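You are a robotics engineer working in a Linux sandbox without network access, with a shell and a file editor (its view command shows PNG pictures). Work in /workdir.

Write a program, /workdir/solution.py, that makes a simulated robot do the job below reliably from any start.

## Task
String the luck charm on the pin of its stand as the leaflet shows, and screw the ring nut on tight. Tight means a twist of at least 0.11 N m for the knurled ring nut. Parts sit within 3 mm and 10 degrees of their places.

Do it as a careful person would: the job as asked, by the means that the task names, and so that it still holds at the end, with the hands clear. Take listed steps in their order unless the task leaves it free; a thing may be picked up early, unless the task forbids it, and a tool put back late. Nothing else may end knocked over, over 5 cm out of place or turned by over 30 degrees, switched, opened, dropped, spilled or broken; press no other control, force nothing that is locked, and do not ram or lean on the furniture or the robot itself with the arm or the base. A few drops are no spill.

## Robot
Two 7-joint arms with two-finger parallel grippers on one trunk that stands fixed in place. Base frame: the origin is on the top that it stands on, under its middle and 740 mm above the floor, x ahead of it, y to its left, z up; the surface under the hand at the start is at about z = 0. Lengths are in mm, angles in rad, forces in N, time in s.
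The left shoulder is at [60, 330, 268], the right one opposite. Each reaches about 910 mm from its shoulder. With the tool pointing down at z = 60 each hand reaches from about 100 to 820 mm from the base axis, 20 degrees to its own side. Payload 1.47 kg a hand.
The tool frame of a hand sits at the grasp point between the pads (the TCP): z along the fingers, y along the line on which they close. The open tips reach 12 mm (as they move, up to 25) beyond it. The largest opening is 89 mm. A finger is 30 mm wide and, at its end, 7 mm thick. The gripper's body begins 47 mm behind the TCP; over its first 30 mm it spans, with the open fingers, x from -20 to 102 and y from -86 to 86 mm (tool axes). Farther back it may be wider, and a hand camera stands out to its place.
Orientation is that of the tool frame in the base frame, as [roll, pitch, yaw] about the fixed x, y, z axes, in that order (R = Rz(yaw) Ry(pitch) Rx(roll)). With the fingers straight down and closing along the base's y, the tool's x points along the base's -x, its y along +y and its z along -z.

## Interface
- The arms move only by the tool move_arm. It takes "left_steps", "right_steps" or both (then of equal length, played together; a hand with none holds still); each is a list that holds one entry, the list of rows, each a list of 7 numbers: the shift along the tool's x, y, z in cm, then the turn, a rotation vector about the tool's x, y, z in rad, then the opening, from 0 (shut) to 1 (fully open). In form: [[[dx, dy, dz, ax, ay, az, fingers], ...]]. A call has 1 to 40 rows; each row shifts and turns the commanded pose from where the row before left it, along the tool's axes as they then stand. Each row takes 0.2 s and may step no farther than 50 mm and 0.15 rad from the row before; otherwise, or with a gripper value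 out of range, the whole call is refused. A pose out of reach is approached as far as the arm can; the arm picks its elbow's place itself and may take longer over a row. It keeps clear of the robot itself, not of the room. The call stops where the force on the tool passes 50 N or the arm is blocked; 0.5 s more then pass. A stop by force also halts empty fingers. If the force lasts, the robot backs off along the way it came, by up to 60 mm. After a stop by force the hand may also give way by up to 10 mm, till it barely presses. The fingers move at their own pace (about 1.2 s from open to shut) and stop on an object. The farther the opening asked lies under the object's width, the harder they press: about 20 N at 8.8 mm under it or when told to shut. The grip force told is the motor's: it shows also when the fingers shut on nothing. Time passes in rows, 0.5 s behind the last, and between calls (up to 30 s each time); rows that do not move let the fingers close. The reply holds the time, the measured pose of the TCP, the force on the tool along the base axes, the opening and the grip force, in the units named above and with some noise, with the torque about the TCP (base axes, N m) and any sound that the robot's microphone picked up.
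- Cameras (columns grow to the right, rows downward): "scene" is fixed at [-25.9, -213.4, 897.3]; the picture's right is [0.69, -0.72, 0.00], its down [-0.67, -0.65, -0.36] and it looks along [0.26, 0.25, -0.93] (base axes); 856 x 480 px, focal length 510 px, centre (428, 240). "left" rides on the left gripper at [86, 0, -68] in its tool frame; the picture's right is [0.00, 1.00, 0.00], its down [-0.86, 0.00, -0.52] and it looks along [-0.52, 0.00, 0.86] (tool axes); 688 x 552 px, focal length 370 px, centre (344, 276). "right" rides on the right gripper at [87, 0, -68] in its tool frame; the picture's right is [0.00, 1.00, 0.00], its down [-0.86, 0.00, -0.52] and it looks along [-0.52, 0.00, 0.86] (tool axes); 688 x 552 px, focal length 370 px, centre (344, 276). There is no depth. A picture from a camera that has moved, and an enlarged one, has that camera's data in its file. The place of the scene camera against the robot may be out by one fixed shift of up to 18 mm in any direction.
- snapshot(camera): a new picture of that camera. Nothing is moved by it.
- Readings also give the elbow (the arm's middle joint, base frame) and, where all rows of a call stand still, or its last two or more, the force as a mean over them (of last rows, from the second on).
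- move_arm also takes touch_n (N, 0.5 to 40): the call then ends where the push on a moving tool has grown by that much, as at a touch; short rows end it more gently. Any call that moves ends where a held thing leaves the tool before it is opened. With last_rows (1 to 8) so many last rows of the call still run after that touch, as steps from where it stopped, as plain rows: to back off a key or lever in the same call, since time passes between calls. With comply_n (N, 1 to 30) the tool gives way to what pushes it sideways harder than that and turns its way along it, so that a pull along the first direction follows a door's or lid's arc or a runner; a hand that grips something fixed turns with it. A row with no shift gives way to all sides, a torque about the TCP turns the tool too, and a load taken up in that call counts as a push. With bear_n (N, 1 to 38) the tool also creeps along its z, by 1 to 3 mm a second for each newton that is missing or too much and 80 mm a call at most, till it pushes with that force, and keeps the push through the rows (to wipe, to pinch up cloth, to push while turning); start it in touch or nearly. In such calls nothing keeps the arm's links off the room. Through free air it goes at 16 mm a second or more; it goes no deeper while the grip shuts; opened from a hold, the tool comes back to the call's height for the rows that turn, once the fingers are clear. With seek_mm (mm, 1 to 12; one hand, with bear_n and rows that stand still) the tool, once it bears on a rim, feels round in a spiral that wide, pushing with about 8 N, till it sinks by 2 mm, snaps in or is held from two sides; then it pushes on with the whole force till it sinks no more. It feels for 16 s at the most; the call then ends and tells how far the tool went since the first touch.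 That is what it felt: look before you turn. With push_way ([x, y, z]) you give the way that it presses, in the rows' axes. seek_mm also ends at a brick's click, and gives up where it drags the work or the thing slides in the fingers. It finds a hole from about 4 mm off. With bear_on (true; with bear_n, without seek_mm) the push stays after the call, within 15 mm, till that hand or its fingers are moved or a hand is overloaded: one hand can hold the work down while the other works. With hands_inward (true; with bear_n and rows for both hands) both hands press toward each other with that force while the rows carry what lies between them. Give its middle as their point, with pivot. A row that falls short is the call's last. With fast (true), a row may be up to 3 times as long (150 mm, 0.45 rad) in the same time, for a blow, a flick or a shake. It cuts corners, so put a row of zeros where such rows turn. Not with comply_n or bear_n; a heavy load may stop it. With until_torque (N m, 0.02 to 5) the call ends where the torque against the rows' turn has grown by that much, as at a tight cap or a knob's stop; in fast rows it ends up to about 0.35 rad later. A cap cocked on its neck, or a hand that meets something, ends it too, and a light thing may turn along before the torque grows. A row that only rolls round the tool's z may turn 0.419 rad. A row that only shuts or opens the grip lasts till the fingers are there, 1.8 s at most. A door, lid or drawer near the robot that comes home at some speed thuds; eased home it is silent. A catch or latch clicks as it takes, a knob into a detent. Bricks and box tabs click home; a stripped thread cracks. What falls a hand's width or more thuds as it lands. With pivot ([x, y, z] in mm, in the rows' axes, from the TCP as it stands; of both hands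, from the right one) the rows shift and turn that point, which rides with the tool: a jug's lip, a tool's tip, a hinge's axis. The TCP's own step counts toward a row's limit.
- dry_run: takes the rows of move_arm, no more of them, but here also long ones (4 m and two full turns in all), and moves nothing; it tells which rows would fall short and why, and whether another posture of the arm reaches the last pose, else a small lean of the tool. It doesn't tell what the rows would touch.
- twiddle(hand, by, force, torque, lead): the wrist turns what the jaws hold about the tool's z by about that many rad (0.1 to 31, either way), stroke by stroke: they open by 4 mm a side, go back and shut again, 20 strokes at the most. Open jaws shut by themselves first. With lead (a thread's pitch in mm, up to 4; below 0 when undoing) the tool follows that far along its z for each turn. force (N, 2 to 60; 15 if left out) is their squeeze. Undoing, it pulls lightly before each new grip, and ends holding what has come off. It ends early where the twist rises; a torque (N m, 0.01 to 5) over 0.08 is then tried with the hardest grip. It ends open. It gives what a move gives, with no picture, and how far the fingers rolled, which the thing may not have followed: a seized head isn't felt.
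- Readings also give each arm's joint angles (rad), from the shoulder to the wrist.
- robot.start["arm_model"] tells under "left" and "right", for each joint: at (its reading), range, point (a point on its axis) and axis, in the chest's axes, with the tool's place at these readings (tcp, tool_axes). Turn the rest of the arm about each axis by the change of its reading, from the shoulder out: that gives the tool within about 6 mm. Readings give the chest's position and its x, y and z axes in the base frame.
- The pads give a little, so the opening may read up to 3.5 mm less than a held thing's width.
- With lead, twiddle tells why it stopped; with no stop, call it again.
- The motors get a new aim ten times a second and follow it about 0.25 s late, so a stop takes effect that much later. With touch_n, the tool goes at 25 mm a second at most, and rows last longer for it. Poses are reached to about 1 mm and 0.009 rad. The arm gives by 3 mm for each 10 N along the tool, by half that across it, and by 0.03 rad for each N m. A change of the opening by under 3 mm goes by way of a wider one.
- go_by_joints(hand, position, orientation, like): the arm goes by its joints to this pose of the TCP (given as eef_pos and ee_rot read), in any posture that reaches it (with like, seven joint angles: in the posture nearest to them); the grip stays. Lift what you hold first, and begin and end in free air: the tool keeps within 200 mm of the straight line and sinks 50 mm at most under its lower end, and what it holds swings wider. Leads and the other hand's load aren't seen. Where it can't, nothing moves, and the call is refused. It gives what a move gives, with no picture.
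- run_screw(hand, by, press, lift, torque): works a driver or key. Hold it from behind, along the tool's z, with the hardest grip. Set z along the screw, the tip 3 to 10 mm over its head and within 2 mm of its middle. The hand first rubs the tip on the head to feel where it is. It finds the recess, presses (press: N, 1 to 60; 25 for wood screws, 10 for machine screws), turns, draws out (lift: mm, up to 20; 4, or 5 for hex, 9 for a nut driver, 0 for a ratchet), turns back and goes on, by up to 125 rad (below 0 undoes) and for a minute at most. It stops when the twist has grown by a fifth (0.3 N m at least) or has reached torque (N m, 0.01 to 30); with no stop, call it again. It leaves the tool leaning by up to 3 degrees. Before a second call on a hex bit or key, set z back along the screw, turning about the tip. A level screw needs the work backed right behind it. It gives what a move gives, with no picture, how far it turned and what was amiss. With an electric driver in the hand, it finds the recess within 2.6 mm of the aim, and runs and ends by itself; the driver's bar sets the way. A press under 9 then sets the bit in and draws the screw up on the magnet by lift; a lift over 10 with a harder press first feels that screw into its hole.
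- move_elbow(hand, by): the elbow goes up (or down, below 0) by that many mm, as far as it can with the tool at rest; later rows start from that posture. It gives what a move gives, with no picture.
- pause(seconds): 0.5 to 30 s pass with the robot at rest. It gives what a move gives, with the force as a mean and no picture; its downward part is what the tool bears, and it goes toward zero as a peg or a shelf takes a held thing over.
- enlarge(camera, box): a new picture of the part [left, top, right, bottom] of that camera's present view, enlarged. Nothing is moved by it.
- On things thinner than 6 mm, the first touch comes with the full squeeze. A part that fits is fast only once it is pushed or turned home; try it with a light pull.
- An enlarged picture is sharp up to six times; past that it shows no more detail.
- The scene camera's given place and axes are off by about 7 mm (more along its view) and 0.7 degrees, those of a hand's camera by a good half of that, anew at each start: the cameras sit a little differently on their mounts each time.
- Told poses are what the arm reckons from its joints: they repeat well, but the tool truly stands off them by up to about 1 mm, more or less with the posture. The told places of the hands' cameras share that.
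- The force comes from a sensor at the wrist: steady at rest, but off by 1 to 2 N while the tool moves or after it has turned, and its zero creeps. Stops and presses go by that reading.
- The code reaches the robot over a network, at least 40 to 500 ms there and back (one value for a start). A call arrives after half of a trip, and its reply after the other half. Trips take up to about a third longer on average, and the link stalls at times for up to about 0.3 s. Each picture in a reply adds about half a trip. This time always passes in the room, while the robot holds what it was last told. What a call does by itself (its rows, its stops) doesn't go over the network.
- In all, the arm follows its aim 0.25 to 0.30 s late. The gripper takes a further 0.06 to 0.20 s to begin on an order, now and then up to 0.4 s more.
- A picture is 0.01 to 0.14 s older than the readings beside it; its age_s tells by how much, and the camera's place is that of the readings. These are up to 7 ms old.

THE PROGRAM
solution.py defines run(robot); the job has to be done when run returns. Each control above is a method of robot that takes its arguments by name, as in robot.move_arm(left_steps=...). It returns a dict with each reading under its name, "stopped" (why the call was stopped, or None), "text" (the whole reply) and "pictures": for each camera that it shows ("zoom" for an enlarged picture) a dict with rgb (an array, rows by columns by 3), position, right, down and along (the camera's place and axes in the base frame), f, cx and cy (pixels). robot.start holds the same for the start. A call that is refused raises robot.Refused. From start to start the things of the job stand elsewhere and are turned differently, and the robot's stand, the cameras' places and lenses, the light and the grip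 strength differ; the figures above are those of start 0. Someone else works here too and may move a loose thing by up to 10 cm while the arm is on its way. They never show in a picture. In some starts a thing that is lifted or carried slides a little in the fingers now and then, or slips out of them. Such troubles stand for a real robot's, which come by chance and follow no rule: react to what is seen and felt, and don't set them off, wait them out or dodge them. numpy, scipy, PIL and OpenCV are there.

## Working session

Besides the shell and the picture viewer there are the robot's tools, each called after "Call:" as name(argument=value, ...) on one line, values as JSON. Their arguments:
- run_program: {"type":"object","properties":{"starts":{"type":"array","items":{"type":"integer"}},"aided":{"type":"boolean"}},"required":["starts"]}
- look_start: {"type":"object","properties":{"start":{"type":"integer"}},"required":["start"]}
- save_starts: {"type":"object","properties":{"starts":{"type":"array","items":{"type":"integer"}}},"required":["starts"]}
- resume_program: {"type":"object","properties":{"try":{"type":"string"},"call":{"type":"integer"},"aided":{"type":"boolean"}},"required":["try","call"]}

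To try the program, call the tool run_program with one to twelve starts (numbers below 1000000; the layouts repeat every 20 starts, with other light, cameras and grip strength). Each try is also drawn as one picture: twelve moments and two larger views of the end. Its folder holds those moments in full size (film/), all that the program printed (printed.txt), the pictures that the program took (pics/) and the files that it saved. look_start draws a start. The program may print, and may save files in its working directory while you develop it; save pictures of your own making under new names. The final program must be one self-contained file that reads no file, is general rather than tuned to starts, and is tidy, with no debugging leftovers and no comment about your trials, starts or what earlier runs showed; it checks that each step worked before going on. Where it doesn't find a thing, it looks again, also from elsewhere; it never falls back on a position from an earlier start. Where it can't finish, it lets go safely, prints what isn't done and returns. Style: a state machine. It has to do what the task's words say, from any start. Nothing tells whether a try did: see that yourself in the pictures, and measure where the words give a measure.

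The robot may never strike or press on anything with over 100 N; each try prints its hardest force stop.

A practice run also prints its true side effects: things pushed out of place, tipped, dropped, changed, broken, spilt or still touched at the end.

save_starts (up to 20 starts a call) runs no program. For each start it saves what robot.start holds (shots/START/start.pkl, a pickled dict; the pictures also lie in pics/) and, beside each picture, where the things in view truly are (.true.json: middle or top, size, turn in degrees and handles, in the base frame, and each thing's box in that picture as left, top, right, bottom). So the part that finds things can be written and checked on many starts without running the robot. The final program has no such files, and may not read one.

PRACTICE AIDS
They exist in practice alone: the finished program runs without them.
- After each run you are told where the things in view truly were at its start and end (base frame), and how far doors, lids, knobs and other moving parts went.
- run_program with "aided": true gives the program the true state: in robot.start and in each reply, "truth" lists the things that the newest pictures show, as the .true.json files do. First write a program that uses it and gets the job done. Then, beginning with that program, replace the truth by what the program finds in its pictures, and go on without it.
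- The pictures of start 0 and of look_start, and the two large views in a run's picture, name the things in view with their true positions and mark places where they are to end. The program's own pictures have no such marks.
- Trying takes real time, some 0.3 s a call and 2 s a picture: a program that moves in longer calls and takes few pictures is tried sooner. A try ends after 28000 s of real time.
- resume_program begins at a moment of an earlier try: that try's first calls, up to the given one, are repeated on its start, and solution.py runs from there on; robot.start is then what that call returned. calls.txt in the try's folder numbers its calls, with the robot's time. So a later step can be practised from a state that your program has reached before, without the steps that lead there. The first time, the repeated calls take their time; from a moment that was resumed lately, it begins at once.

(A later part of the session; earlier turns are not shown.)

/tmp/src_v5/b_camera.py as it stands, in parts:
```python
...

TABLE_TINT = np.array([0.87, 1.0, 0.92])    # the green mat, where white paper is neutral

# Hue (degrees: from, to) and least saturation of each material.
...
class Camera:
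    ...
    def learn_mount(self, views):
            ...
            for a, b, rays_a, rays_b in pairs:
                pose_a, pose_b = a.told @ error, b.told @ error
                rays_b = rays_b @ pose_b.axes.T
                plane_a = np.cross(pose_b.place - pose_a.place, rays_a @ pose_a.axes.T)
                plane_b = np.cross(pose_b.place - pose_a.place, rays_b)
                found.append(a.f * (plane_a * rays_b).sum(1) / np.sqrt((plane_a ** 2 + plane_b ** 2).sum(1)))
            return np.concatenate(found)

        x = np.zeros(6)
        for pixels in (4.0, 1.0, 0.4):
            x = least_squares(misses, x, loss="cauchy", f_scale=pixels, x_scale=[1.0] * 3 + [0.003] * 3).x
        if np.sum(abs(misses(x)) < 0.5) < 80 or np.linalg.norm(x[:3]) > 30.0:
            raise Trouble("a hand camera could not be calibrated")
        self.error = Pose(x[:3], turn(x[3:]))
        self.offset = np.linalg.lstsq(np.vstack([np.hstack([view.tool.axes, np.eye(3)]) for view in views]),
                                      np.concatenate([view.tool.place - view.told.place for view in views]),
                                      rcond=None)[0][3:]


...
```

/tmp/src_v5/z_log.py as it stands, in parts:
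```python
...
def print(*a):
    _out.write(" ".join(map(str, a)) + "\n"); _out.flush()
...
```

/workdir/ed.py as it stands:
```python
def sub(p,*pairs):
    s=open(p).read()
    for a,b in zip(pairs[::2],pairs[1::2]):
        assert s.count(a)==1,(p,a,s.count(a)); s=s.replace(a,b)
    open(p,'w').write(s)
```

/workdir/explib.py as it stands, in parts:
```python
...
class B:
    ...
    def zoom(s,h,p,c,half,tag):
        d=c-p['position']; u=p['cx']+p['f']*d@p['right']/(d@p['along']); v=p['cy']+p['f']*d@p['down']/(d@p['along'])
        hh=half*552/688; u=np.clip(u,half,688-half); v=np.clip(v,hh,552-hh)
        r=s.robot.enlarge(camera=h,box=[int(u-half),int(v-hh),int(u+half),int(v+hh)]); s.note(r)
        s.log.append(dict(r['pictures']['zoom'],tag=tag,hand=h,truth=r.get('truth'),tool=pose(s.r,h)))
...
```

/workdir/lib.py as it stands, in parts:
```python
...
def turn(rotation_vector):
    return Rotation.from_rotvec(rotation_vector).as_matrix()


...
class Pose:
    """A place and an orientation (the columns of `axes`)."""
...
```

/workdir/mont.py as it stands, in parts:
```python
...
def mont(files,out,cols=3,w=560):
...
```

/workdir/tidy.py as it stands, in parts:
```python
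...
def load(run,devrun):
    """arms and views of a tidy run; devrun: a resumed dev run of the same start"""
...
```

```bash
cd /workdir && cat src/e_arm.py src/f_grasp.py
```

```text
# ------------------------------------------------------------------------------------------- arms

FULL_OPENING = 88.7
FINGER_END = 25.0       # how far the nearly shut tips reach beyond the TCP
TRAVEL_Z = 305.0        # clear of pin and leaflet, with the wrist below the shelf on the wall
SHOULDER_ROOM = 150.0   # how far from the middle of a shoulder a hand can go straight down past it


def lattice(*spans):
    axes = [np.linspace(low, high, int(abs(high - low) / 10.0) + 2) for low, high in spans]
    return np.stack(np.meshgrid(*axes), -1).reshape(-1, 3)


@lru_cache(maxsize=None)
def hand_points(opening):
    """Points that fill the hand, in the tool frame, and the room that each should have around it."""
    inner = opening / 2
    finger = np.concatenate([lattice((-15, 15), (inner, inner + 7), (5, FINGER_END)),
                             lattice((-15, 15), (inner, inner + 15), (-18, 0)),
                             lattice((-18, 18), (inner, inner + 40), (-47, -25))])
    points = np.concatenate([finger, finger * [1, -1, 1],
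                             lattice((-25, 25), (-inner - 42, inner + 42), (-47, -65)),     # body
                             lattice((-38, 38), (-52, 52), (-70, -75)),
                             lattice((-58, -35), (-28, 28), (-78, -120)),                   # cable box
                             lattice((72, 112), (-20, 20), (-54, -100)),                    # camera
                             lattice((35, 95), (-15, 15), (-98, -125)),                     # its strut
                             *(circle(42.0, z, 10) for z in range(-90, -280, -25))])        # wrist
    return points, np.interp(points[:, 2], [-70.0, FINGER_END], [16.0, 5.0])


def roominess(tool, hand, obstacles):
    """How much of the room that it should have the hand gets at its tightest spot; 0 or less if it hits."""
    points = tool.apply(hand[0])
    gaps = np.min([points[:, 2] + 4.0] + [obstacle.gap(points) for obstacle in obstacles], axis=0)
    return min(1.0, (gaps / hand[1]).min())


class Linkage:
    """The kinematics of one arm, from the robot's own model of it."""

    def __init__(self, start, name):
        model = start["arm_model"][name]
        chest = Pose(np.array(start["chest position"], float), np.transpose(start["chest axes"]))
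        self.rest = np.array(model["at"])
        self.limits = np.transpose(model["range"]) + np.outer([1, -1], [0.2, 0.2, 0.2, 0.04, 0.2, 0.2, 0.2])
        self.points = chest.apply(model["point"])
        self.axes = unit(np.array(model["axis"]) @ chest.axes.T)
        self.tool = chest @ Pose(np.array(model["tcp"]), np.transpose(model["tool_axes"]))
        self.shoulder = self.points[0]
        self.side = np.sign(self.shoulder[1])
        self.scene = None       # what stands round the arm, once that is known

    def bearing(self, place):
        return np.arctan2(place[1] - self.shoulder[1], place[0] - self.shoulder[0])

    def above(self, pose):
        """Where the way up from that pose ends.  Under a shoulder it slants outward, along the faces of the pads."""
        out = at_height(pose.place - self.shoulder * [1.0, self.side * np.sign(pose.place[1]), 1.0], 0.0)
        along = np.cross(pose.axes[:, 1], UP)
        near = np.linalg.norm(out)
        far = near + 2.7 * max(0.0, SHOULDER_ROOM - near) if pose.place[2] < TRAVEL_Z / 2 else near
        slant = np.copysign(np.sqrt((out @ along) ** 2 + (far ** 2 - near ** 2)), out @ along) - out @ along
        return Pose(at_height(pose.place + slant * along, TRAVEL_Z), pose.axes)

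    def lifted(self, pose, by):
        """The pose so much higher on the way up."""
        return pose.toward(self.above(pose), by / (TRAVEL_Z - pose.place[2]))

    def forward(self, joints):
        """The pose of the tool and the places of the joints."""
        motion, places = Pose(np.zeros(3), np.eye(3)), []
        for point, rotation in zip(self.points, turn(self.axes * (joints - self.rest)[:, None])):
            places.append(motion.apply(point))
            motion = motion @ Pose(point - rotation @ point, rotation)
        return motion @ self.tool, np.array(places)

    def solve(self, goal, tuck=0.1, like=None):
        """Joint angles for that pose, or None if it is out of reach: the nearest to `like`, else with the elbow up.
        `tuck` then weighs against an elbow that stands out to the side, where a wall may be."""
        def misses(joints):
            tool, places = self.forward(joints)
            outward = np.maximum(self.side * (places[2:4, 1] - self.shoulder[1]) - 35.0, 0.0)
            posture = [*(tuck * outward), 3.0 * joints[2]] if like is None else 3.0 * (joints - like)
            return np.concatenate([tool.place - goal.place, 300.0 * turn_vector(tool.axes @ goal.axes.T), posture])

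        bearing = self.bearing(goal.place)
        roll = self.side * (yaw_of(goal.axes) - bearing) % (2 * np.pi)
        seed = [-self.side * bearing, -0.2, 0.0, 2.2, 0.0, 1.0, roll - np.pi] if like is None else like
        found = least_squares(misses, seed, ftol=1e-3, x_scale=0.1, max_nfev=80)
        within = np.all((self.limits[0] < found.x) & (found.x < self.limits[1]))
        return found.x if within and np.linalg.norm(found.fun[:6]) < 2.0 else None

    def reaches(self, goal):
        """Whether the tool gets to that pose and the one above it, with the arm off the side wall and the charm."""
        for pose, tuck in ((goal, 0.0), (self.above(goal), 0.1)):
            joints = self.solve(pose, tuck)
            if joints is None:
                return False
            places = self.forward(joints)[1]
            limbs = np.linspace(places[:-1], places[1:], 8)
            if limbs[..., 1].min() < self.scene.side_wall + 95.0 or self.scene.charm.gap(limbs).min() < 40.0:
                return False
        return True

    def stop_at(self, first, last, share, inward):
        """A posture on the way from the first to the last, with the tool at travelling height: on the arc
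        that the joints make if `inward` is None, else so many mm inside of the straight line."""
        between = first + share * (last - first)
        start, tool, end = (self.forward(joints)[0] for joints in (first, between, last))
        if inward is None:
            return self.solve(self.above(tool), like=between)
        place = start.toward(end, share).place
        return self.solve(self.above(Pose(place + inward * unit(self.shoulder - place), tool.axes)))

    def stops_between(self, first, last, hand):
        """Postures by way of which the hand neither arches out of its travelling height nor sweeps a barrier."""
        best, barriers = (-np.inf, []), self.scene.barriers() if self.scene else []
        for legs, inward in ((1, None), (2, None), (2, 0.0), (4, None), (4, 0.0), (6, 40.0), (6, 90.0)):
            stops = (self.stop_at(first, last, leg / legs, inward) for leg in range(1, legs))
            stops = [joints for joints in stops if joints is not None]
            tools = [self.forward(joints)[0] for leg in zip([first, *stops], [*stops, last])
                     for joints in np.linspace(*leg, 1 + 24 // legs)[1:]]
            ease = min(min(roominess(tool, hand, barriers), 3.0 - abs(tool.place[2] - TRAVEL_Z) / 10.0)
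                       for tool in tools)
            if ease >= 1.0:
                return stops
            if ease > best[0] + 0.05:
                best = (ease, stops)
        return best[1]


class Arm:
    """One arm with its gripper and camera."""

    def __init__(self, robot, name):
        self.robot, self.name = robot, name
        self.linkage = Linkage(robot.start, name)
        self.side = self.linkage.side
        self.read(robot.start)
        self.opening = FULL_OPENING
        self.trail = []         # the poses in free air that it has come through since it last travelled
        self.camera = Camera()
        self.lens = self._view(robot.start["pictures"][name])

    def read(self, reply):
        def reading(key):
            return np.array(reply[f"{self.name}_{key}"], float)

        self.tool = Pose(reading("eef_pos"), Rotation.from_euler("xyz", reading("ee_rot")).as_matrix())
        self.aim = self.tool.place
        self.width = float(reading("width"))
        self.force = reading("ft_force")
        self.torque = reading("wrist_torque")
        self.joints = reading("joint angles")
        return reply["stopped"]

    def pose_at(self, place, roll, pitch=0.0):
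        """A pose with the last joint `roll` away from its stop: 0 to 2 pi."""
        return Pose(np.array(place, float), tool_axes(self.linkage.bearing(place) + self.side * roll, pitch))

    # Pictures

    def look(self):
        return self._view(self.robot.snapshot(camera=self.name)["pictures"][self.name])

    def look_closely(self, points, margin):
        """An enlarged picture that shows the points with so many mm around them."""
        points = (self.lens.tool @ self.tool.inverse()).apply(np.atleast_2d(points))
        pixels = self.lens.project(points)
        size = np.array(self.lens.rgb.shape[1::-1], float)
        wanted = np.ptp(pixels, axis=0) + 2 * margin * self.lens.scale(points.mean(0))
        half = size * np.clip(max(wanted / size), 1 / 6, 1.0) / 2
        middle = np.clip((pixels.min(0) + pixels.max(0)) / 2, half, size - half)
        box = [int(round(edge)) for edge in (*(middle - half), *(middle + half))]
        return self._view(self.robot.enlarge(camera=self.name, box=box)["pictures"]["zoom"])

    def _view(self, picture):
        return View(picture, self.camera, self.tool, self.width)

    # Motion

    def rows(self, goal, step, start=None, most=np.inf):
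        """Rows for move_arm that go straight to the goal, so many mm at a time."""
        start = start or Pose(self.aim, self.tool.axes)
        shift, spin = goal.place - start.place, turn_vector(start.axes.T @ goal.axes)
        count = max(np.linalg.norm(shift) / step, np.linalg.norm(spin) / 0.1)
        count = int(np.clip(np.ceil(count), 1, most))
        rows = [[*(shift @ start.axes @ turn(spin * i / count) / count / 10), *(spin / count),
                 self.opening / FULL_OPENING] for i in range(count)]
        return np.array(rows).tolist()

    def still(self):
        return [[0.0] * 6 + [self.opening / FULL_OPENING]]

    def play(self, rows, **options):
        """Runs the rows; returns why they were stopped, or None."""
        for first in range(0, len(rows), 40):
            steps = {f"{self.name}_steps": [rows[first:first + 40]]}
            stopped = self.read(self.robot.move_arm(**steps, **options))
            if stopped:
                return stopped
        return None

    def move(self, goal, step=25.0, **options):
        """Goes straight through free air."""
        self.note_arrival(goal, self.play(self.rows(goal, step) + self.still(), **options))
        self.aim = self.aim + np.clip(goal.place - self.aim, -1.0, 1.0) / 2     # the tool scatters about its aim

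    def note_arrival(self, goal, stopped):
        """Checks that the tool is at the goal, and adds that to the trail."""
        if stopped:
            raise Trouble(f"the {self.name} arm was {stopped}")
        miss = self.tool.inverse() @ goal
        if np.linalg.norm(miss.place) > 8.0 or np.linalg.norm(turn_vector(miss.axes)) > 0.06:
            raise Trouble(f"the {self.name} arm fell short of its aim")
        self.trail.append(goal)

    def feel(self, goal, newtons, step):
        """Goes gently toward the goal; tells whether it has met something.  A first touch is tried once more."""
        force, way = self.force, unit(goal.place - self.tool.place + 1e-6)
        for _ in range(2):
            if not self.play(self.rows(goal, step) + self.still(), touch_n=newtons):
                return min(0.0, force @ way) - self.force @ way > 0.7 * newtons
        return True

    def rub(self):
        """Presses lightly on what the fingertips touch, and works it to and fro in three directions."""
        strokes = [self.tool.shifted(side * way - 1.5 * UP) for way in circle(1.5, count=3) for side in (0, 1, -1)]
        poses = [self.tool, *strokes, self.tool]
        self.play([row for start, goal in zip(poses, poses[1:]) for row in self.rows(goal, 0.8, start)])

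    def creep(self, goal):
        """Goes where free air is expected, but an obstacle might be."""
        met = self.feel(goal, 7.0, 25.0)
        self.note_arrival(goal, "stopped by something in its way" if met else None)

    def can_go(self, *poses):
        """Asks the robot whether the arm can go straight from pose to pose without meeting the robot itself."""
        return "every row is in reach" in self._dry_run(*poses)

    def can_reach(self, goal):
        """Whether the arm can take up that pose at all, and the pose above it."""
        return self.linkage.reaches(goal) and "no clear posture" not in self._dry_run(goal)

    def _dry_run(self, *poses):
        legs = zip((None, *poses), poses)
        rows = [row for start, goal in legs for row in self.rows(goal, 6.0, start, 24 // len(poses))]
        return self.robot.dry_run(**{f"{self.name}_steps": [rows]})["text"]

    def grip(self, opening):
        self.opening = float(np.clip(opening, 0.0, FULL_OPENING))
        self.play(self.still())

    def rise(self):
        """Goes straight to travelling height; where the robot's own body bars that, first back the way it came."""
        if abs(self.tool.place[2] - TRAVEL_Z) > 10.0:
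            for pose in self.trail[::-1]:
                if self.can_go(self.linkage.above(self.tool)):
                    break
                if self.can_go(pose):
                    self.creep(pose)
            self.move(self.linkage.above(self.tool))

    def travel(self, goal):
        """Goes at travelling height to the pose above the goal."""
        self.rise()
        goal = self.linkage.above(goal)
        joints = self.linkage.solve(goal)
        if joints is None:
            raise Trouble(f"the {self.name} arm cannot reach {goal.place.round()}")
        for stop in self.linkage.stops_between(self.joints, joints, hand_points(round(self.width))):
            self._go_by_joints(self.linkage.forward(stop)[0], stop)
        self._go_by_joints(goal, joints)
        self.trail = [self.tool]

    def get_over(self, goal, *further):
        """Travels to above the goal, if it can; tells whether it is there and can go down, and on from there."""
        if self.can_reach(goal):
            with suppress(self.robot.Refused):
                self.travel(goal)
                return self.can_go(goal, *further)
        return False

    def _go_by_joints(self, goal, joints):
        reply = self.robot.go_by_joints(hand=self.name, position=goal.place.tolist(), like=joints.tolist(),
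                                        orientation=Rotation.from_matrix(goal.axes).as_euler("xyz").tolist())
        self.note_arrival(goal, self.read(reply))


# --------------------------------------------------------------------------------- grasp planning

SLACK = 11.0        # how much wider than a part the fingers open
SQUEEZE = 10.0      # how much narrower than a part they are told to shut


def righting_pitch(hole):
    """The pitch of the hand that best stands a part up on the table, if its hole points so in the tool frame."""
    return np.clip(np.arctan2(hole[0], -hole[2]), -0.55, 0.9) if abs(hole[1]) < 0.7 else 0.0


@dataclass(eq=False)
class Grasp:
    """A way to take a part."""
    part: Part
    arm: Arm
    axes: np.ndarray    # of the tool
    offset: float       # how far along the tool's x the part sits
    floor: float        # the height that the fingertips stay above

    @property
    def by_ends(self):
        """Whether a lying bead is taken by its flat ends."""
        return self.part.shape.bore is not None and abs(self.axes[:, 1] @ self.part.pose.axis) > 0.7

    @property
    def span(self):
        """How wide the part is between the fingers."""
        return 2 * self.part.shape.foot if self.by_ends else self.part.shape.width

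    @property
    def askew(self):
        """The sine of the angle by which the pads have to turn the part, so as to lie flat on it."""
        x, y, z = self.axes.T @ self.part.pose.axis
        return np.hypot(x, z) if self.by_ends else abs(y)

    @property
    def opening(self):
        return self.span + (SLACK if self.depth > 1.0 else SLACK / 2)

    @property
    def depth(self):
        """How far the tips get past the middle of the part, as the floor lets their lower corner go."""
        rise, _, drop = self.axes[2]
        spare = self.part.pose.place[2] - self.floor - 1.8 - (15.0 * abs(rise) + self.offset * rise)
        return min(spare / -drop, 9.0, self.part.shape.foot + 6.0)

    @property
    def tool(self):
        return Pose(self.part.pose.place - self.axes @ [self.offset, 0.0, FINGER_END - self.depth], self.axes)

    def over(self, height):
        return self.arm.linkage.lifted(self.tool, height)

    def awkwardness(self):
        """A cost for slanting and off-centre holds, for reaching across, and for a poor hold."""
        place = self.part.pose.place
        roll = self.arm.side * (yaw_of(self.axes) - self.arm.linkage.bearing(place)) % (2 * np.pi)
        across = max(0.0, 30.0 - self.arm.side * place[1])
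        return (abs(self.axes[2, 0]) + abs(self.offset / 12.0) ** 3 + (across / 150.0) ** 2 + 0.02 * abs(roll - 2.0)
                + self.weakness())

    def weakness(self):
        """A cost for a shallow hold, and for one in which the hole does not lie along the fingers."""
        hole, askew = self.axes.T @ self.part.pose.axis, self.askew
        hole = -hole if hole[2] > 0.0 and self.part.shape is not NUT else hole
        if askew > 0.6 or self.depth < -0.5 - 0.4 * self.part.shape.foot:
            return np.inf
        lean = np.arctan2(np.hypot(hole[0], hole[1]), -hole[2])
        unrighted = max(0.0, lean - abs(righting_pitch(hole)) - 0.3)
        shallow = 0.2 * max(0.0, 6.0 - self.depth) + 0.03 * abs(self.offset) * max(0.0, -self.depth)
        return lean + lean ** 2 + 1.5 * unrighted + 2.0 * askew + 6.0 * askew ** 2 + shallow

    def crowding(self, obstacles):
        """A cost for lack of room, and for fingertips that would shut across the edge of the floor."""
        room = roominess(self.tool, hand_points(self.opening), standing_over(self.floor, obstacles))
        tips = self.tool.apply([[0.0, side * self.opening / 2, FINGER_END] for side in (-1, 1)])
        edge = self.depth < 3.0 and any(block.level_gap(tips).max() > -3.0 for block in obstacles
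                                        if isinstance(block, Block) and block.size[2] == self.floor)
        return 3.0 * (1.0 - room) ** 2 + 2.0 * edge if room > 0.0 else np.inf

    def has_way_in(self, obstacles):
        """Whether the way down, which may slant, is about as free as the grasp itself."""
        hand, obstacles = hand_points(self.opening), standing_over(self.floor, obstacles)
        rooms = [roominess(self.over(height), hand, obstacles) for height in (0, 10, 20, 35, *range(50, 240, 30))]
        return min(rooms) > rooms[0] / 2

    def resembles(self, other):
        return (self.arm is other.arm and level_distance(self.part.pose.place, other.part.pose.place) < 15.0
                and np.trace(self.axes.T @ other.axes) > 2.8)


class Touch(Grasp):
    """A way to set the shut fingertips on a part, so as to draw it along: the last resort."""
    opening = 6.0

    @property
    def tool(self):
        spot = self.part.top - self.offset * unit(at_height(self.axes[:, 0], 0.0))
        return Pose(spot - self.axes @ [-15.0 * np.sign(round(self.axes[2, 0], 3)), 0.0, FINGER_END], self.axes)

    def weakness(self):
        if self.part.shape in DISCS:
            return 4.0
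        return np.inf if self.offset and abs(self.axes[2, 0]) > 0.01 else 8.5

    def resembles(self, other):
        return isinstance(other, Touch) and level_distance(self.part.pose.place, other.part.pose.place) < 15.0


class Glance(Grasp):
    """No hold at all, but a place from which to see better how a part lies."""

    @property
    def tool(self):
        return Pose(self.part.pose.place + 70.0 * UP, self.axes)

    def weakness(self):
        return np.inf if self.offset else 11.5


def surroundings(part, scene, arms, within=280.0):
    """The obstacles near the part."""
    obstacles = scene.obstacles(without=part)
    for arm, (z, radius) in product(arms, ((15.0, 64.0), (340.0, 50.0))):
        obstacles.append(Column(at_height(arm.linkage.shoulder, z), radius))
    return [obstacle for obstacle in obstacles if obstacle.gap(part.pose.place) < within]


def plan_grasps(part, scene, arms, failed=(), dearest=14.0, pitches=np.arange(-6, 11) / 10):
    """Yields grasps that have room and are in reach, the best first; those like a failed one come later."""
    around = surroundings(part, scene, arms)
    floors = {min(scene.floor(part.pose.place, within), part.pose.place[2]) for within in (-15.0, 0.0, 45.0)}
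    queue = []
    for turn_number, (arm, yaw, pitch) in enumerate(product(arms, np.arange(0, 360, 7.5), pitches)):
        axes = tool_axes(np.radians(yaw), pitch)
        for kind, offset, floor in product((Grasp, Touch, Glance), (-10, -7, -4, 0, 4, 7, 10), floors):
            grasp = kind(part, arm, axes, offset, floor)
            if grasp.weakness() < dearest:
                cost = grasp.awkwardness() + 1.5 * sum(map(grasp.resembles, failed))
                queue.append((cost, len(queue), False, (turn_number, kind), grasp))
    heapq.heapify(queue)
    tried = set()
    while queue and queue[0][0] < dearest:
        cost, number, complete, family, grasp = heapq.heappop(queue)
        if family in tried:
            continue
        if not complete:
            heapq.heappush(queue, (cost + grasp.crowding(around), number, True, family, grasp))
            continue
        tried.add(family)
        if grasp.arm.linkage.reaches(grasp.tool) and grasp.has_way_in(around):
            yield grasp


def plan_haul(touch, scene, arms):
    """The shortest free way along which the touched part can be drawn to where it is easy to take."""
    arm, part, hand = touch.arm, touch.part, hand_points(touch.opening)
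    start, radius = part.pose.place, part.shape.width / 2
    around = standing_over(scene.floor(start, 0.0), surroundings(part, scene, arms, 400.0))
    gaps = np.minimum([obstacle.gap(start) - 1.0 for obstacle in around], radius)
    for distance, direction in product(range(30, 181, 15), circle(1.0, count=24)):
        ways = np.outer(np.linspace(5.0, distance, distance // 8), direction)
        floor = scene.floor(start + ways[-1], radius)
        goal, end = at_rest(part.shape, part.pose.shifted(ways[-1]), floor), touch.tool.shifted(ways[-1])
        if (floor == scene.floor(goal.pose.place, -radius) and floor < start[2]
                and all(obstacle.gap(start + ways).min() >= gap for obstacle, gap in zip(around, gaps))
                and all(roominess(touch.tool.shifted(way), hand, around) > 0.0 for way in ways)
                and any(plan_grasps(goal, scene, arms, dearest=2.0 if goal.pose.axis[2] > 0.5 else 6.0, pitches=[0.0]))
                and arm.linkage.reaches(end) and arm.can_go(touch.tool, end, arm.linkage.above(end))):
            return ways[-1]
    raise Trouble("there is no way to draw it out")
```

```bash
cd /workdir && cat > t_cal4.py <<'EOF'
import pickle,numpy as np,lib,time
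from lib import Pose,turn
from scipy.optimize import least_squares
from multiprocessing import Pool
R=pickle.load(open('v/cal.pkl','rb'))
SIG=np.array([2.4,2.4,4.8,.005,.005,.005])
def mk(r,keep=None):
    T=[Pose(*t) for t in r[3]]; f=r[4]
    P=[p for p in r[5] if np.linalg.norm(T[p[0]].place-T[p[1]].place)>=15 and (keep is None or (p[0] in keep and p[1] in keep))]
    def misses(x,split=False):
        e=Pose(x[:3],turn(x[3:])); o=[]
        for i,j,ra,rb in P:
            a,b=T[i]@e,T[j]@e
            rb=rb@b.axes.T
            pa=np.cross(b.place-a.place,ra@a.axes.T); pb=np.cross(b.place-a.place,rb)
            o.append(f*(pa*rb).sum(1)/np.sqrt((pa**2+pb**2).sum(1)))
        return o if split else np.concatenate(o)
    return misses,P
def old(m,sched=(4.,1.,.4),x=None):
    x=np.zeros(6) if x is None else x
    for px in sched: x=least_squares(m,x,loss='cauchy',f_scale=px,x_scale=[1.]*3+[.003]*3).x
    return x
if __name__=='__main__':
    np.set_printoptions(precision=3,suppress=True,linewidth=150)
    r=[r for r in R if '5022' in r[0] and r[1]=='right'][0]
    m,P=mk(r)
    for s in ((4,),(4,1,.4),(2,1,.4),(1,.4),(.4,),(8,4,1,.4)):
        x=old(m,s); print(s,x,(abs(m(x))<.5).sum(),len(m(x)))
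        print('   ',[(p[0],p[1],len(o),int((abs(o)<.5).sum())) for p,o in zip(P,m(x,True))])
    rng=np.random.default_rng(0)
    for k in range(12):
        x=old(m,(2,1,.4),SIG*rng.normal(size=6)); print(x,(abs(m(x))<.5).sum(), [int((abs(o)<.5).sum()) for o in m(x,True)])
EOF
python3 t_cal4.py
```

```text
(4,) [19.027 13.123  4.909  0.029 -0.044 -0.005] 124 753
    [(0, 1, 69, 24), (0, 2, 45, 9), (0, 3, 37, 11), (0, 4, 40, 2), (0, 5, 94, 15), (1, 2, 80, 20), (1, 3, 103, 14), (1, 4, 36, 5), (1, 5, 26, 1), (2, 3, 45, 7), (2, 4, 30, 0), (2, 5, 14, 0), (3, 4, 59, 3), (3, 5, 24, 0), (4, 5, 51, 13)]
(4, 1, 0.4) [20.444 13.683  4.599  0.03  -0.049 -0.006] 153 753
    [(0, 1, 69, 22), (0, 2, 45, 8), (0, 3, 37, 12), (0, 4, 40, 8), (0, 5, 94, 24), (1, 2, 80, 22), (1, 3, 103, 18), (1, 4, 36, 3), (1, 5, 26, 1), (2, 3, 45, 11), (2, 4, 30, 0), (2, 5, 14, 2), (3, 4, 59, 8), (3, 5, 24, 5), (4, 5, 51, 9)]
(2, 1, 0.4) [ 2.147  2.654  4.524 -0.    -0.002 -0.   ] 331 753
    [(0, 1, 69, 29), (0, 2, 45, 20), (0, 3, 37, 12), (0, 4, 40, 17), (0, 5, 94, 42), (1, 2, 80, 28), (1, 3, 103, 63), (1, 4, 36, 16), (1, 5, 26, 13), (2, 3, 45, 23), (2, 4, 30, 6), (2, 5, 14, 4), (3, 4, 59, 29), (3, 5, 24, 9), (4, 5, 51, 20)]
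(1, 0.4) [ 2.147  2.654  4.524 -0.    -0.002 -0.   ] 331 753
    [(0, 1, 69, 29), (0, 2, 45, 20), (0, 3, 37, 12), (0, 4, 40, 17), (0, 5, 94, 42), (1, 2, 80, 28), (1, 3, 103, 63), (1, 4, 36, 16), (1, 5, 26, 13), (2, 3, 45, 23), (2, 4, 30, 6), (2, 5, 14, 4), (3, 4, 59, 29), (3, 5, 24, 9), (4, 5, 51, 20)]
(0.4,) [ 2.147  2.654  4.524 -0.    -0.002 -0.   ] 331 753
    [(0, 1, 69, 29), (0, 2, 45, 20), (0, 3, 37, 12), (0, 4, 40, 17), (0, 5, 94, 42), (1, 2, 80, 28), (1, 3, 103, 63), (1, 4, 36, 16), (1, 5, 26, 13), (2, 3, 45, 23), (2, 4, 30, 6), (2, 5, 14, 4), (3, 4, 59, 29), (3, 5, 24, 9), (4, 5, 51, 20)]
(8, 4, 1, 0.4) [20.444 13.683  4.599  0.03  -0.049 -0.006] 153 753
    [(0, 1, 69, 22), (0, 2, 45, 8), (0, 3, 37, 12), (0, 4, 40, 8), (0, 5, 94, 24), (1, 2, 80, 22), (1, 3, 103, 18), (1, 4, 36, 3), (1, 5, 26, 1), (2, 3, 45, 11), (2, 4, 30, 0), (2, 5, 14, 2), (3, 4, 59, 8), (3, 5, 24, 5), (4, 5, 51, 9)]
[ 2.147  2.654  4.524 -0.    -0.002 -0.   ] 331 [29, 20, 12, 17, 42, 28, 63, 16, 13, 23, 6, 4, 29, 9, 20]
[ 2.147  2.654  4.524 -0.    -0.002 -0.   ] 331 [29, 20, 12, 17, 42, 28, 63, 16, 13, 23, 6, 4, 29, 9, 20]
[ 2.147  2.654  4.524 -0.    -0.002 -0.   ] 331 [29, 20, 12, 17, 42, 28, 63, 16, 13, 23, 6, 4, 29, 9, 20]
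[ 2.147  2.654  4.524 -0.    -0.002 -0.   ] 331 [29, 20, 12, 17, 42, 28, 63, 16, 13, 23, 6, 4, 29, 9, 20]
[ 2.147  2.654  4.524 -0.    -0.002 -0.   ] 331 [29, 20, 12, 17, 42, 28, 63, 16, 13, 23, 6, 4, 29, 9, 20]
[ 2.147  2.654  4.524 -0.    -0.002 -0.   ] 331 [29, 20, 12, 17, 42, 28, 63, 16, 13, 23, 6, 4, 29, 9, 20]
[ 2.147  2.654  4.524 -0.    -0.002 -0.   ] 331 [29, 20, 12, 17, 42, 28, 63, 16, 13, 23, 6, 4, 29, 9, 20]
[ 2.147  2.654  4.524 -0.    -0.002 -0.   ] 331 [29, 20, 12, 17, 42, 28, 63, 16, 13, 23, 6, 4, 29, 9, 20]
[ 2.147  2.654  4.524 -0.    -0.002 -0.   ] 331 [29, 20, 12, 17, 42, 28, 63, 16, 13, 23, 6, 4, 29, 9, 20]
[ 2.147  2.654  4.524 -0.    -0.002 -0.   ] 331 [29, 20, 12, 17, 42, 28, 63, 16, 13, 23, 6, 4, 29, 9, 20]
[ 2.147  2.654  4.524 -0.    -0.002 -0.   ] 331 [29, 20, 12, 17, 42, 28, 63, 16, 13, 23, 6, 4, 29, 9, 20]
[ 2.147  2.654  4.524 -0.    -0.002 -0.   ] 331 [29, 20, 12, 17, 42, 28, 63, 16, 13, 23, 6, 4, 29, 9, 20]
```

```bash
cd /workdir && cat > t_cal5.py <<'EOF'
import os; os.environ['OMP_NUM_THREADS']='1'; os.environ['OPENBLAS_NUM_THREADS']='1'
from t_cal4 import *
S=((4,1,.4),(2,.4),(1,.4),(.4,))
def one(k):
    r=R[k]; m,P=mk(r); rng=np.random.default_rng(k)
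    xs=[old(m,s) for s in S]; n=[(abs(m(x))<.5).sum() for x in xs]
    best=xs[int(np.argmax(n))]; nb=max(n)
    out=[]
    for t in range(6):
        x0=best+1.5*SIG*rng.normal(size=6)
        ys=[old(m,s,x0) for s in S]
        out.append([(np.linalg.norm((y-best)[:3]),(abs(m(y))<.5).sum()/nb) for y in ys])
    return r[0],r[1],best,nb,len(m(best)),[np.linalg.norm((x-best)[:3]) for x in xs],np.array(out)
if __name__=='__main__':
    np.set_printoptions(precision=3,suppress=True,linewidth=150)
    t=time.time()
    with Pool(8) as p: O=p.map(one,range(len(R)))
    print(time.time()-t)
    D=np.array([o[5] for o in O]); print('from zero: wrong by schedule',(D>.3).sum(0))
    A=np.concatenate([o[6] for o in O]); print('perturbed',len(A),(A[...,0]>.3).sum(0),'all wrong',(A[...,0]>.3).all(1).sum())
    W=A[A[...,0]>.3]; print('wrong ones',W[np.argsort(-W[:,1])][:30].T)
    sh=np.array([o[3]/o[4] for o in O]); print('share',np.sort(sh)[:10],np.median(sh),'count',np.sort([o[3] for o in O])[:10])
    for o in O:
        if max(o[5])>.3: print(o[:6])
EOF
python3 t_cal5.py
```

```text
183.31472325325012
from zero: wrong by schedule [2 0 1 0]
perturbed 936 [12  0  6  2] all wrong 0
wrong ones [[ 0.769  0.769  0.769  0.769  0.769  0.769  0.769  0.769  0.769  0.769  0.769  0.769  0.769  0.769 21.364 21.364 21.364 21.364 21.364 21.364]
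 [ 0.981  0.981  0.981  0.981  0.981  0.981  0.981  0.981  0.981  0.981  0.981  0.981  0.981  0.981  0.462  0.462  0.462  0.462  0.462  0.462]]
share [0.309 0.338 0.344 0.345 0.348 0.352 0.354 0.372 0.373 0.378] 0.46929495640348773 count [139 158 160 167 174 186 203 205 208 209]
('029_start209', 'right', array([-0.551,  3.801, -2.627, -0.007,  0.   , -0.004]), np.int64(158), 459, [np.float64(0.7687217719536343), np.float64(0.0), np.float64(0.768721297963367), np.float64(0.004784225922998025)])
('044_start5022', 'right', array([ 2.147,  2.654,  4.524, -0.   , -0.002, -0.   ]), np.int64(331), 753, [np.float64(21.364117464403304), np.float64(0.0), np.float64(2.3093862082913564e-05), np.float64(6.624517443763956e-05)])
```

```bash
cd /workdir && cat > /tmp/e1.py <<'EOF'
import sys; sys.path.insert(0,'/workdir')
from ed import sub
sub('src/b_camera.py','''        x = np.zeros(6)
        for pixels in (4.0, 1.0, 0.4):
            x = least_squares(misses, x, loss="cauchy", f_scale=pixels, x_scale=[1.0] * 3 + [0.003] * 3).x
        if np.sum(abs(misses(x)) < 0.5) < 80 or np.linalg.norm(x[:3]) > 30.0:
''','''        def refine(x, pixels):
            return least_squares(misses, x, loss="cauchy", f_scale=pixels, x_scale=[1.0] * 3 + [0.003] * 3)

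        fits = [refine(refine(np.zeros(6), pixels).x, 0.4) for pixels in (4.0, 2.0, 1.0, 0.4)]
        x = min(fits, key=lambda found: found.cost).x       # false matches can lead a single fit astray
        if np.sum(abs(misses(x)) < 0.5) < 80 or np.any(abs(x) > MOUNT_PLAY):
''')
sub('src/b_camera.py','''TABLE_TINT = np.array([0.87, 1.0, 0.92])    # the green mat, where white paper is neutral
''','''MOUNT_PLAY = (14.0, 14.0, 26.0, 0.028, 0.028, 0.028)    # the most that a camera may sit off: shift and turn
TABLE_TINT = np.array([0.87, 1.0, 0.92])    # the green mat, where white paper is neutral
''')
EOF
python3 /tmp/e1.py && ./mk.sh && cp v/cal.pkl v/cal_old.pkl && sed -i "s#v/cal.pkl#v/cal_new.pkl#" t_cal3.py && OMP_NUM_THREADS=1 OPENBLAS_NUM_THREADS=1 timeout 560 python3 t_cal3.py && python3 - <<'EOF'
import pickle,numpy as np
np.set_printoptions(precision=3,suppress=True)
A=pickle.load(open('/workdir/v/cal_old.pkl','rb'));B=pickle.load(open('/workdir/v/cal_new.pkl','rb'))
for a,b in zip(A,B):
    if not np.linalg.norm((a[2]-b[2])[:3])<.05: print(a[0],a[1],a[2],b[2])
EOF
```

```text
156 nan 0 mean [ 0.388  0.401  0.114 -0.    -0.     0.   ] mad [2.346 2.382 4.777 0.005 0.004 0.004]
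036_start233 left [ 2.528  0.658 13.417  0.008 -0.005 -0.009] 601
025_start117 left [  1.494  -4.706 -12.675   0.003   0.005  -0.002] 690
043_start328 left [ -3.26   -2.981 -10.79    0.002  -0.003   0.01 ] 786
042_start309 left [ 1.528  4.8    9.68  -0.001  0.005 -0.001] 838
044_start20007 right [ 0.405  0.895 10.654 -0.011 -0.    -0.011] 1135
039_start301 left [ -0.225  -0.144 -10.208   0.003  -0.007   0.005] 760
028_start201 right [ 4.999 -1.516  8.656  0.     0.001 -0.002] 808
028_start201 left [-0.047  2.142 -9.847  0.008 -0.003  0.   ] 898
044_start5022 right [20.444 13.683  4.599  0.03  -0.049 -0.006] [ 2.147  2.654  4.524 -0.    -0.002 -0.   ]
```

```bash
cd /workdir && cat runs/044_start20007/printed.txt; cat runs/044_start5022/printed.txt; cat seq.sh where.py pm.py tidy.py t_5022.py; ls runs/044_start20007/pics | grep zoom | grep png | head -70 | tr '\n' ' '
```

```text
Setback with the brass coin in FIND_PIN: the right arm was stopped (right hand): the held thing left the tool; the commanded pose is now the measured one
Setback with the brass coin in DRAW_OUT: there is no way to draw it out
Setback with the brass coin in DRAW_OUT: there is no way to draw it out
Setback with the brass coin in APPROACH: the left arm fell short of its aim
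Setback with the brass coin in PICK: the left arm was stopped in row 4 (left hand): the held thing left the tool; the commanded pose is now the measured one
Setback with the brass coin in DRAW_OUT: there is no way to draw it out
Setback with the brass coin in APPROACH: the left arm fell short of its aim
Setback with the brass coin in DRAW_OUT: there is no way to draw it out
Setback with the brass coin in PICK: the left arm was stopped in row 3 (left hand): the held thing left the tool; the commanded pose is now the measured one
Setback with the brass coin in PUT_DOWN: the left arm was stopped (left hand): the held thing left the tool; the commanded pose is now the measured one
The luck charm is strung, and the ring nut is tight.
Setback with the brass coin in PICK: the fingers have shut to 28 mm
Setback with the brass coin in APPROACH: no grasp suits it
Setback with the brass coin in PICK: the fingers have shut to 26 mm
Setback with the brass coin in PICK: the fingers have shut to 26 mm
Setback with the brass coin in PICK: the fingers have shut to 28 mm
Setback with the brass coin in RECOVER: the right arm fell short of its aim
Setback with the brass coin in PICK: the fingers have shut to 29 mm
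Setback with the brass coin in PICK: the fingers have shut to 30 mm
Setback with the brass coin in RECOVER: the right arm fell short of its aim
Setback with the brass coin in PICK: the fingers have shut to 29 mm
Setback with the brass coin in PICK: the fingers have shut to 30 mm
Setback with the brass coin in PICK: the fingers have shut to 28 mm
Setback with the brass coin in PICK: the fingers have shut to 30 mm
Setback with the brass coin in WITHDRAW: the right arm fell short of its aim
Not done: brass coin, jade disc, lacquer bead, jade disc, brass coin, porcelain bead, ring nut. The ring nut is not tight.
#!/bin/bash
for r in "$@"; do echo -n "$r: "; awk '{printf "%s", ($4=="enlarge"?((++e)?"":""):$4=="pause"?"pause#"$1"(after E"e") ":"")}' runs/$r/calls.txt; echo; done
import sys,glob,json,numpy as np
for a in sys.argv[1:]:
    run,i,j=a.split(':')
    for f in sorted(glob.glob('runs/%s/pics/*zoom.json'%run))[int(i):int(j)]:
        d=json.load(open(f)); p=np.array(d['position']); r=np.array(d['along'])+np.array(d['right'])*(344-d['cx'])/d['f']+np.array(d['down'])*(276-d['cy'])/d['f']
        print(run[-3:],f.split('/')[-1][:3],(p+r*(13-p[2])/r[2]).round()[:2],end='; ')
import sys,glob,cv2,mont
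ims=[]
for a in sys.argv[1:]:
    run,i,j=a.split(':')
    for f in sorted(glob.glob('runs/%s/pics/*zoom.png'%run))[int(i):int(j) if j else None]:
        im=cv2.imread(f); cv2.putText(im,run[-3:]+' '+f.split('/')[-1][:3],(5,35),0,1.2,(0,255,255),2); ims.append(im)
mont.mont(ims,'v/m.png',4 if len(ims)<13 else 6,380 if len(ims)<13 else 280)
import glob,json,cv2,numpy as np,lg,lib
def pic(f):
    d=json.load(open(f[:-4]+'.json')); d['rgb']=cv2.imread(f)[...,::-1].copy(); return d
def load(run,devrun):
    """arms and views of a tidy run; devrun: a resumed dev run of the same start"""
    L=lg.load(devrun); st=dict(L[0][2],pictures={h:lg.pic(L[i][2]['pictures'][h]) for i,h in((1,'left'),(2,'right'))})
    class R: start=st; Refused=KeyError
    job=lib.Job(R); A={a.name:a for a in job.arms}
    cam=lambda p: lib.Pose(np.array(p['position'],float),np.transpose([p['right'],p['down'],p['along']]))
    M={h:cam(st['pictures'][h]).inverse()@A[h].tool for h in A}
    def view(n,h=None,width=46.9):
        f=glob.glob(f'runs/{run}/pics/{n:03d}_*.png')[0]; h=h or f[:-4].split('_')[-1]; p=pic(f)
        return lib.View(p,A[h].camera,cam(p)@M[h],width)
    N=sorted((int(f.split('/')[-1].split('_')[0]),f[:-4].split('_')[-1]) for f in glob.glob(f'runs/{run}/pics/*.png'))
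    def survey(after,width=88.7,count=12):
        V=[view(n,width=width) for n,h in N if n>after and h in A][:count] if 0 else [view(n,width=width) for n,h in [x for x in N if x[0]>after and x[1] in A][:count]]
        for a in job.arms: a.camera.calibrate([v for v in V if v.camera is a.camera])
        return V
    return job,view,survey
import tidy,lib,numpy as np
job,view,survey=tidy.load('044_start5022','045_start5022')
D=lib.DEBUG; lib.DEBUG=lambda *a:None
job.scene=lib.Scene(survey(0),job.wanted+(lib.AMBER,lib.ONYX),[])
lib.DEBUG=D
part=min(job.scene.parts_of(lib.COIN),key=lambda p:abs(p.pose.place[1]+100)); print(part.pose.place)
for n in (90,93):
    v=view(n,'right'); job.arm.look_closely=lambda *a:v
    job.measure_loose(part); print('->',part.pose.place,part.pose.axis,'tool',v.tool.place)
044_zoom.png 047_zoom.png 058_zoom.png 061_zoom.png 070_zoom.png 1024_zoom.png 1026_zoom.png 1073_zoom.png 1075_zoom.png 107_zoom.png 1084_zoom.png 109_zoom.png 1153_zoom.png 1155_zoom.png 1164_zoom.png 117_zoom.png 1180_zoom.png 1182_zoom.png 1189_zoom.png 1220_zoom.png 1222_zoom.png 1224_zoom.png 1231_zoom.png 1241_zoom.png 1243_zoom.png 1250_zoom.png 1260_zoom.png 1263_zoom.png 1265_zoom.png 1272_zoom.png 1282_zoom.png 1284_zoom.png 1291_zoom.png 129_zoom.png 1317_zoom.png 1319_zoom.png 131_zoom.png 1321_zoom.png 1329_zoom.png 1338_zoom.png 133_zoom.png 1340_zoom.png 1348_zoom.png 1358_zoom.png 1360_zoom.png 1362_zoom.png 1369_zoom.png 1378_zoom.png 1380_zoom.png 1387_zoom.png 1397_zoom.png 1399_zoom.png 1401_zoom.png 1409_zoom.png 140_zoom.png 1419_zoom.png 1421_zoom.png 1428_zoom.png 1457_zoom.png 1459_zoom.png 1461_zoom.png 1468_zoom.png 1478_zoom.png 1480_zoom.png 1487_zoom.png 1497_zoom.png 1499_zoom.png 149_zoom.png 1501_zoom.png 1508_zoom.png 
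```

```bash
cd /workdir && cat runs/0{21,25,26,28,29,36,39,42,43,44}_*/printed.txt | grep Setback | cut -c1-120 | sed 's/[0-9]\+/N/g' | sort | uniq -c | sort -rn | head -50
```

```text
     12 Setback with the ring nut in APPROACH: no hand can get at it
     10 Setback with the brass coin in PICK: the fingers have shut to N mm
      4 Setback with the brass coin in DRAW_OUT: there is no way to draw it out
      3 Setback with the rosewood bead in PICK: the fingers have shut to N mm
      3 Setback with the rosewood bead in PICK: it is not to be seen between the fingers
      3 Setback with the rosewood bead in APPROACH: it is not where it was
      2 Setback with the ring nut in APPROACH: it is not where it was
      2 Setback with the brass coin in RECOVER: the right arm fell short of its aim
      2 Setback with the brass coin in PICK: the left arm was stopped in row N (left hand): the held thing left the tool; the co
      2 Setback with the brass coin in INSPECT: it hangs on the pin above its place
      2 Setback with the brass coin in APPROACH: the left arm fell short of its aim
      1 Setback with the ring nut in TIGHTEN: it is not to be seen on the pin
      1 Setback with the ring nut in THREAD: the right arm fell short of its aim
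      1 Setback with the ring nut in PICK: the right arm was stopped in row N (right hand): the held thing left the tool; the co
      1 Setback with the ring nut in FIND_PIN: the right arm was stopped in row N (right hand): the held thing left the tool; th
      1 Setback with the ring nut in FIND_PIN: the right arm fell short of its aim
      1 Setback with the lacquer bead in PICK: the left arm was stopped in row N (left hand): the held thing left the tool; the 
      1 Setback with the lacquer bead in FIND_PIN: the left arm was stopped in row N (left hand): the held thing left the tool; 
      1 Setback with the lacquer bead in FIND_PIN: the left arm fell short of its aim
      1 Setback with the lacquer bead in APPROACH: it is not where it was
      1 Setback with the jade disc in FIND_PIN: the right arm was stopped in row N (right hand): the held thing left the tool; t
      1 Setback with the brass coin in WITHDRAW: the right arm fell short of its aim
      1 Setback with the brass coin in PUT_DOWN: the left arm was stopped (left hand): the held thing left the tool; the command
      1 Setback with the brass coin in FIND_PIN: the right arm was stopped (right hand): the held thing left the tool; the comma
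      1 Setback with the brass coin in APPROACH: no grasp suits it
```

```bash
cd /workdir && python3 - <<'EOF'
import glob,cv2,mont
F=sorted(glob.glob('runs/044_start20007/pics/*zoom.png'),key=lambda f:int(f.split('/')[-1].split('_')[0]))
ims=[]
for k,f in list(enumerate(F))[14:56]:
    im=cv2.imread(f); cv2.putText(im,'E%d '%(k+1)+f.split('/')[-1].split('_')[0],(5,45),0,1.6,(0,255,255),3); ims.append(im)
mont.mont(ims,'v/m.png',7,250)
EOF
```

```text
(no output)
```

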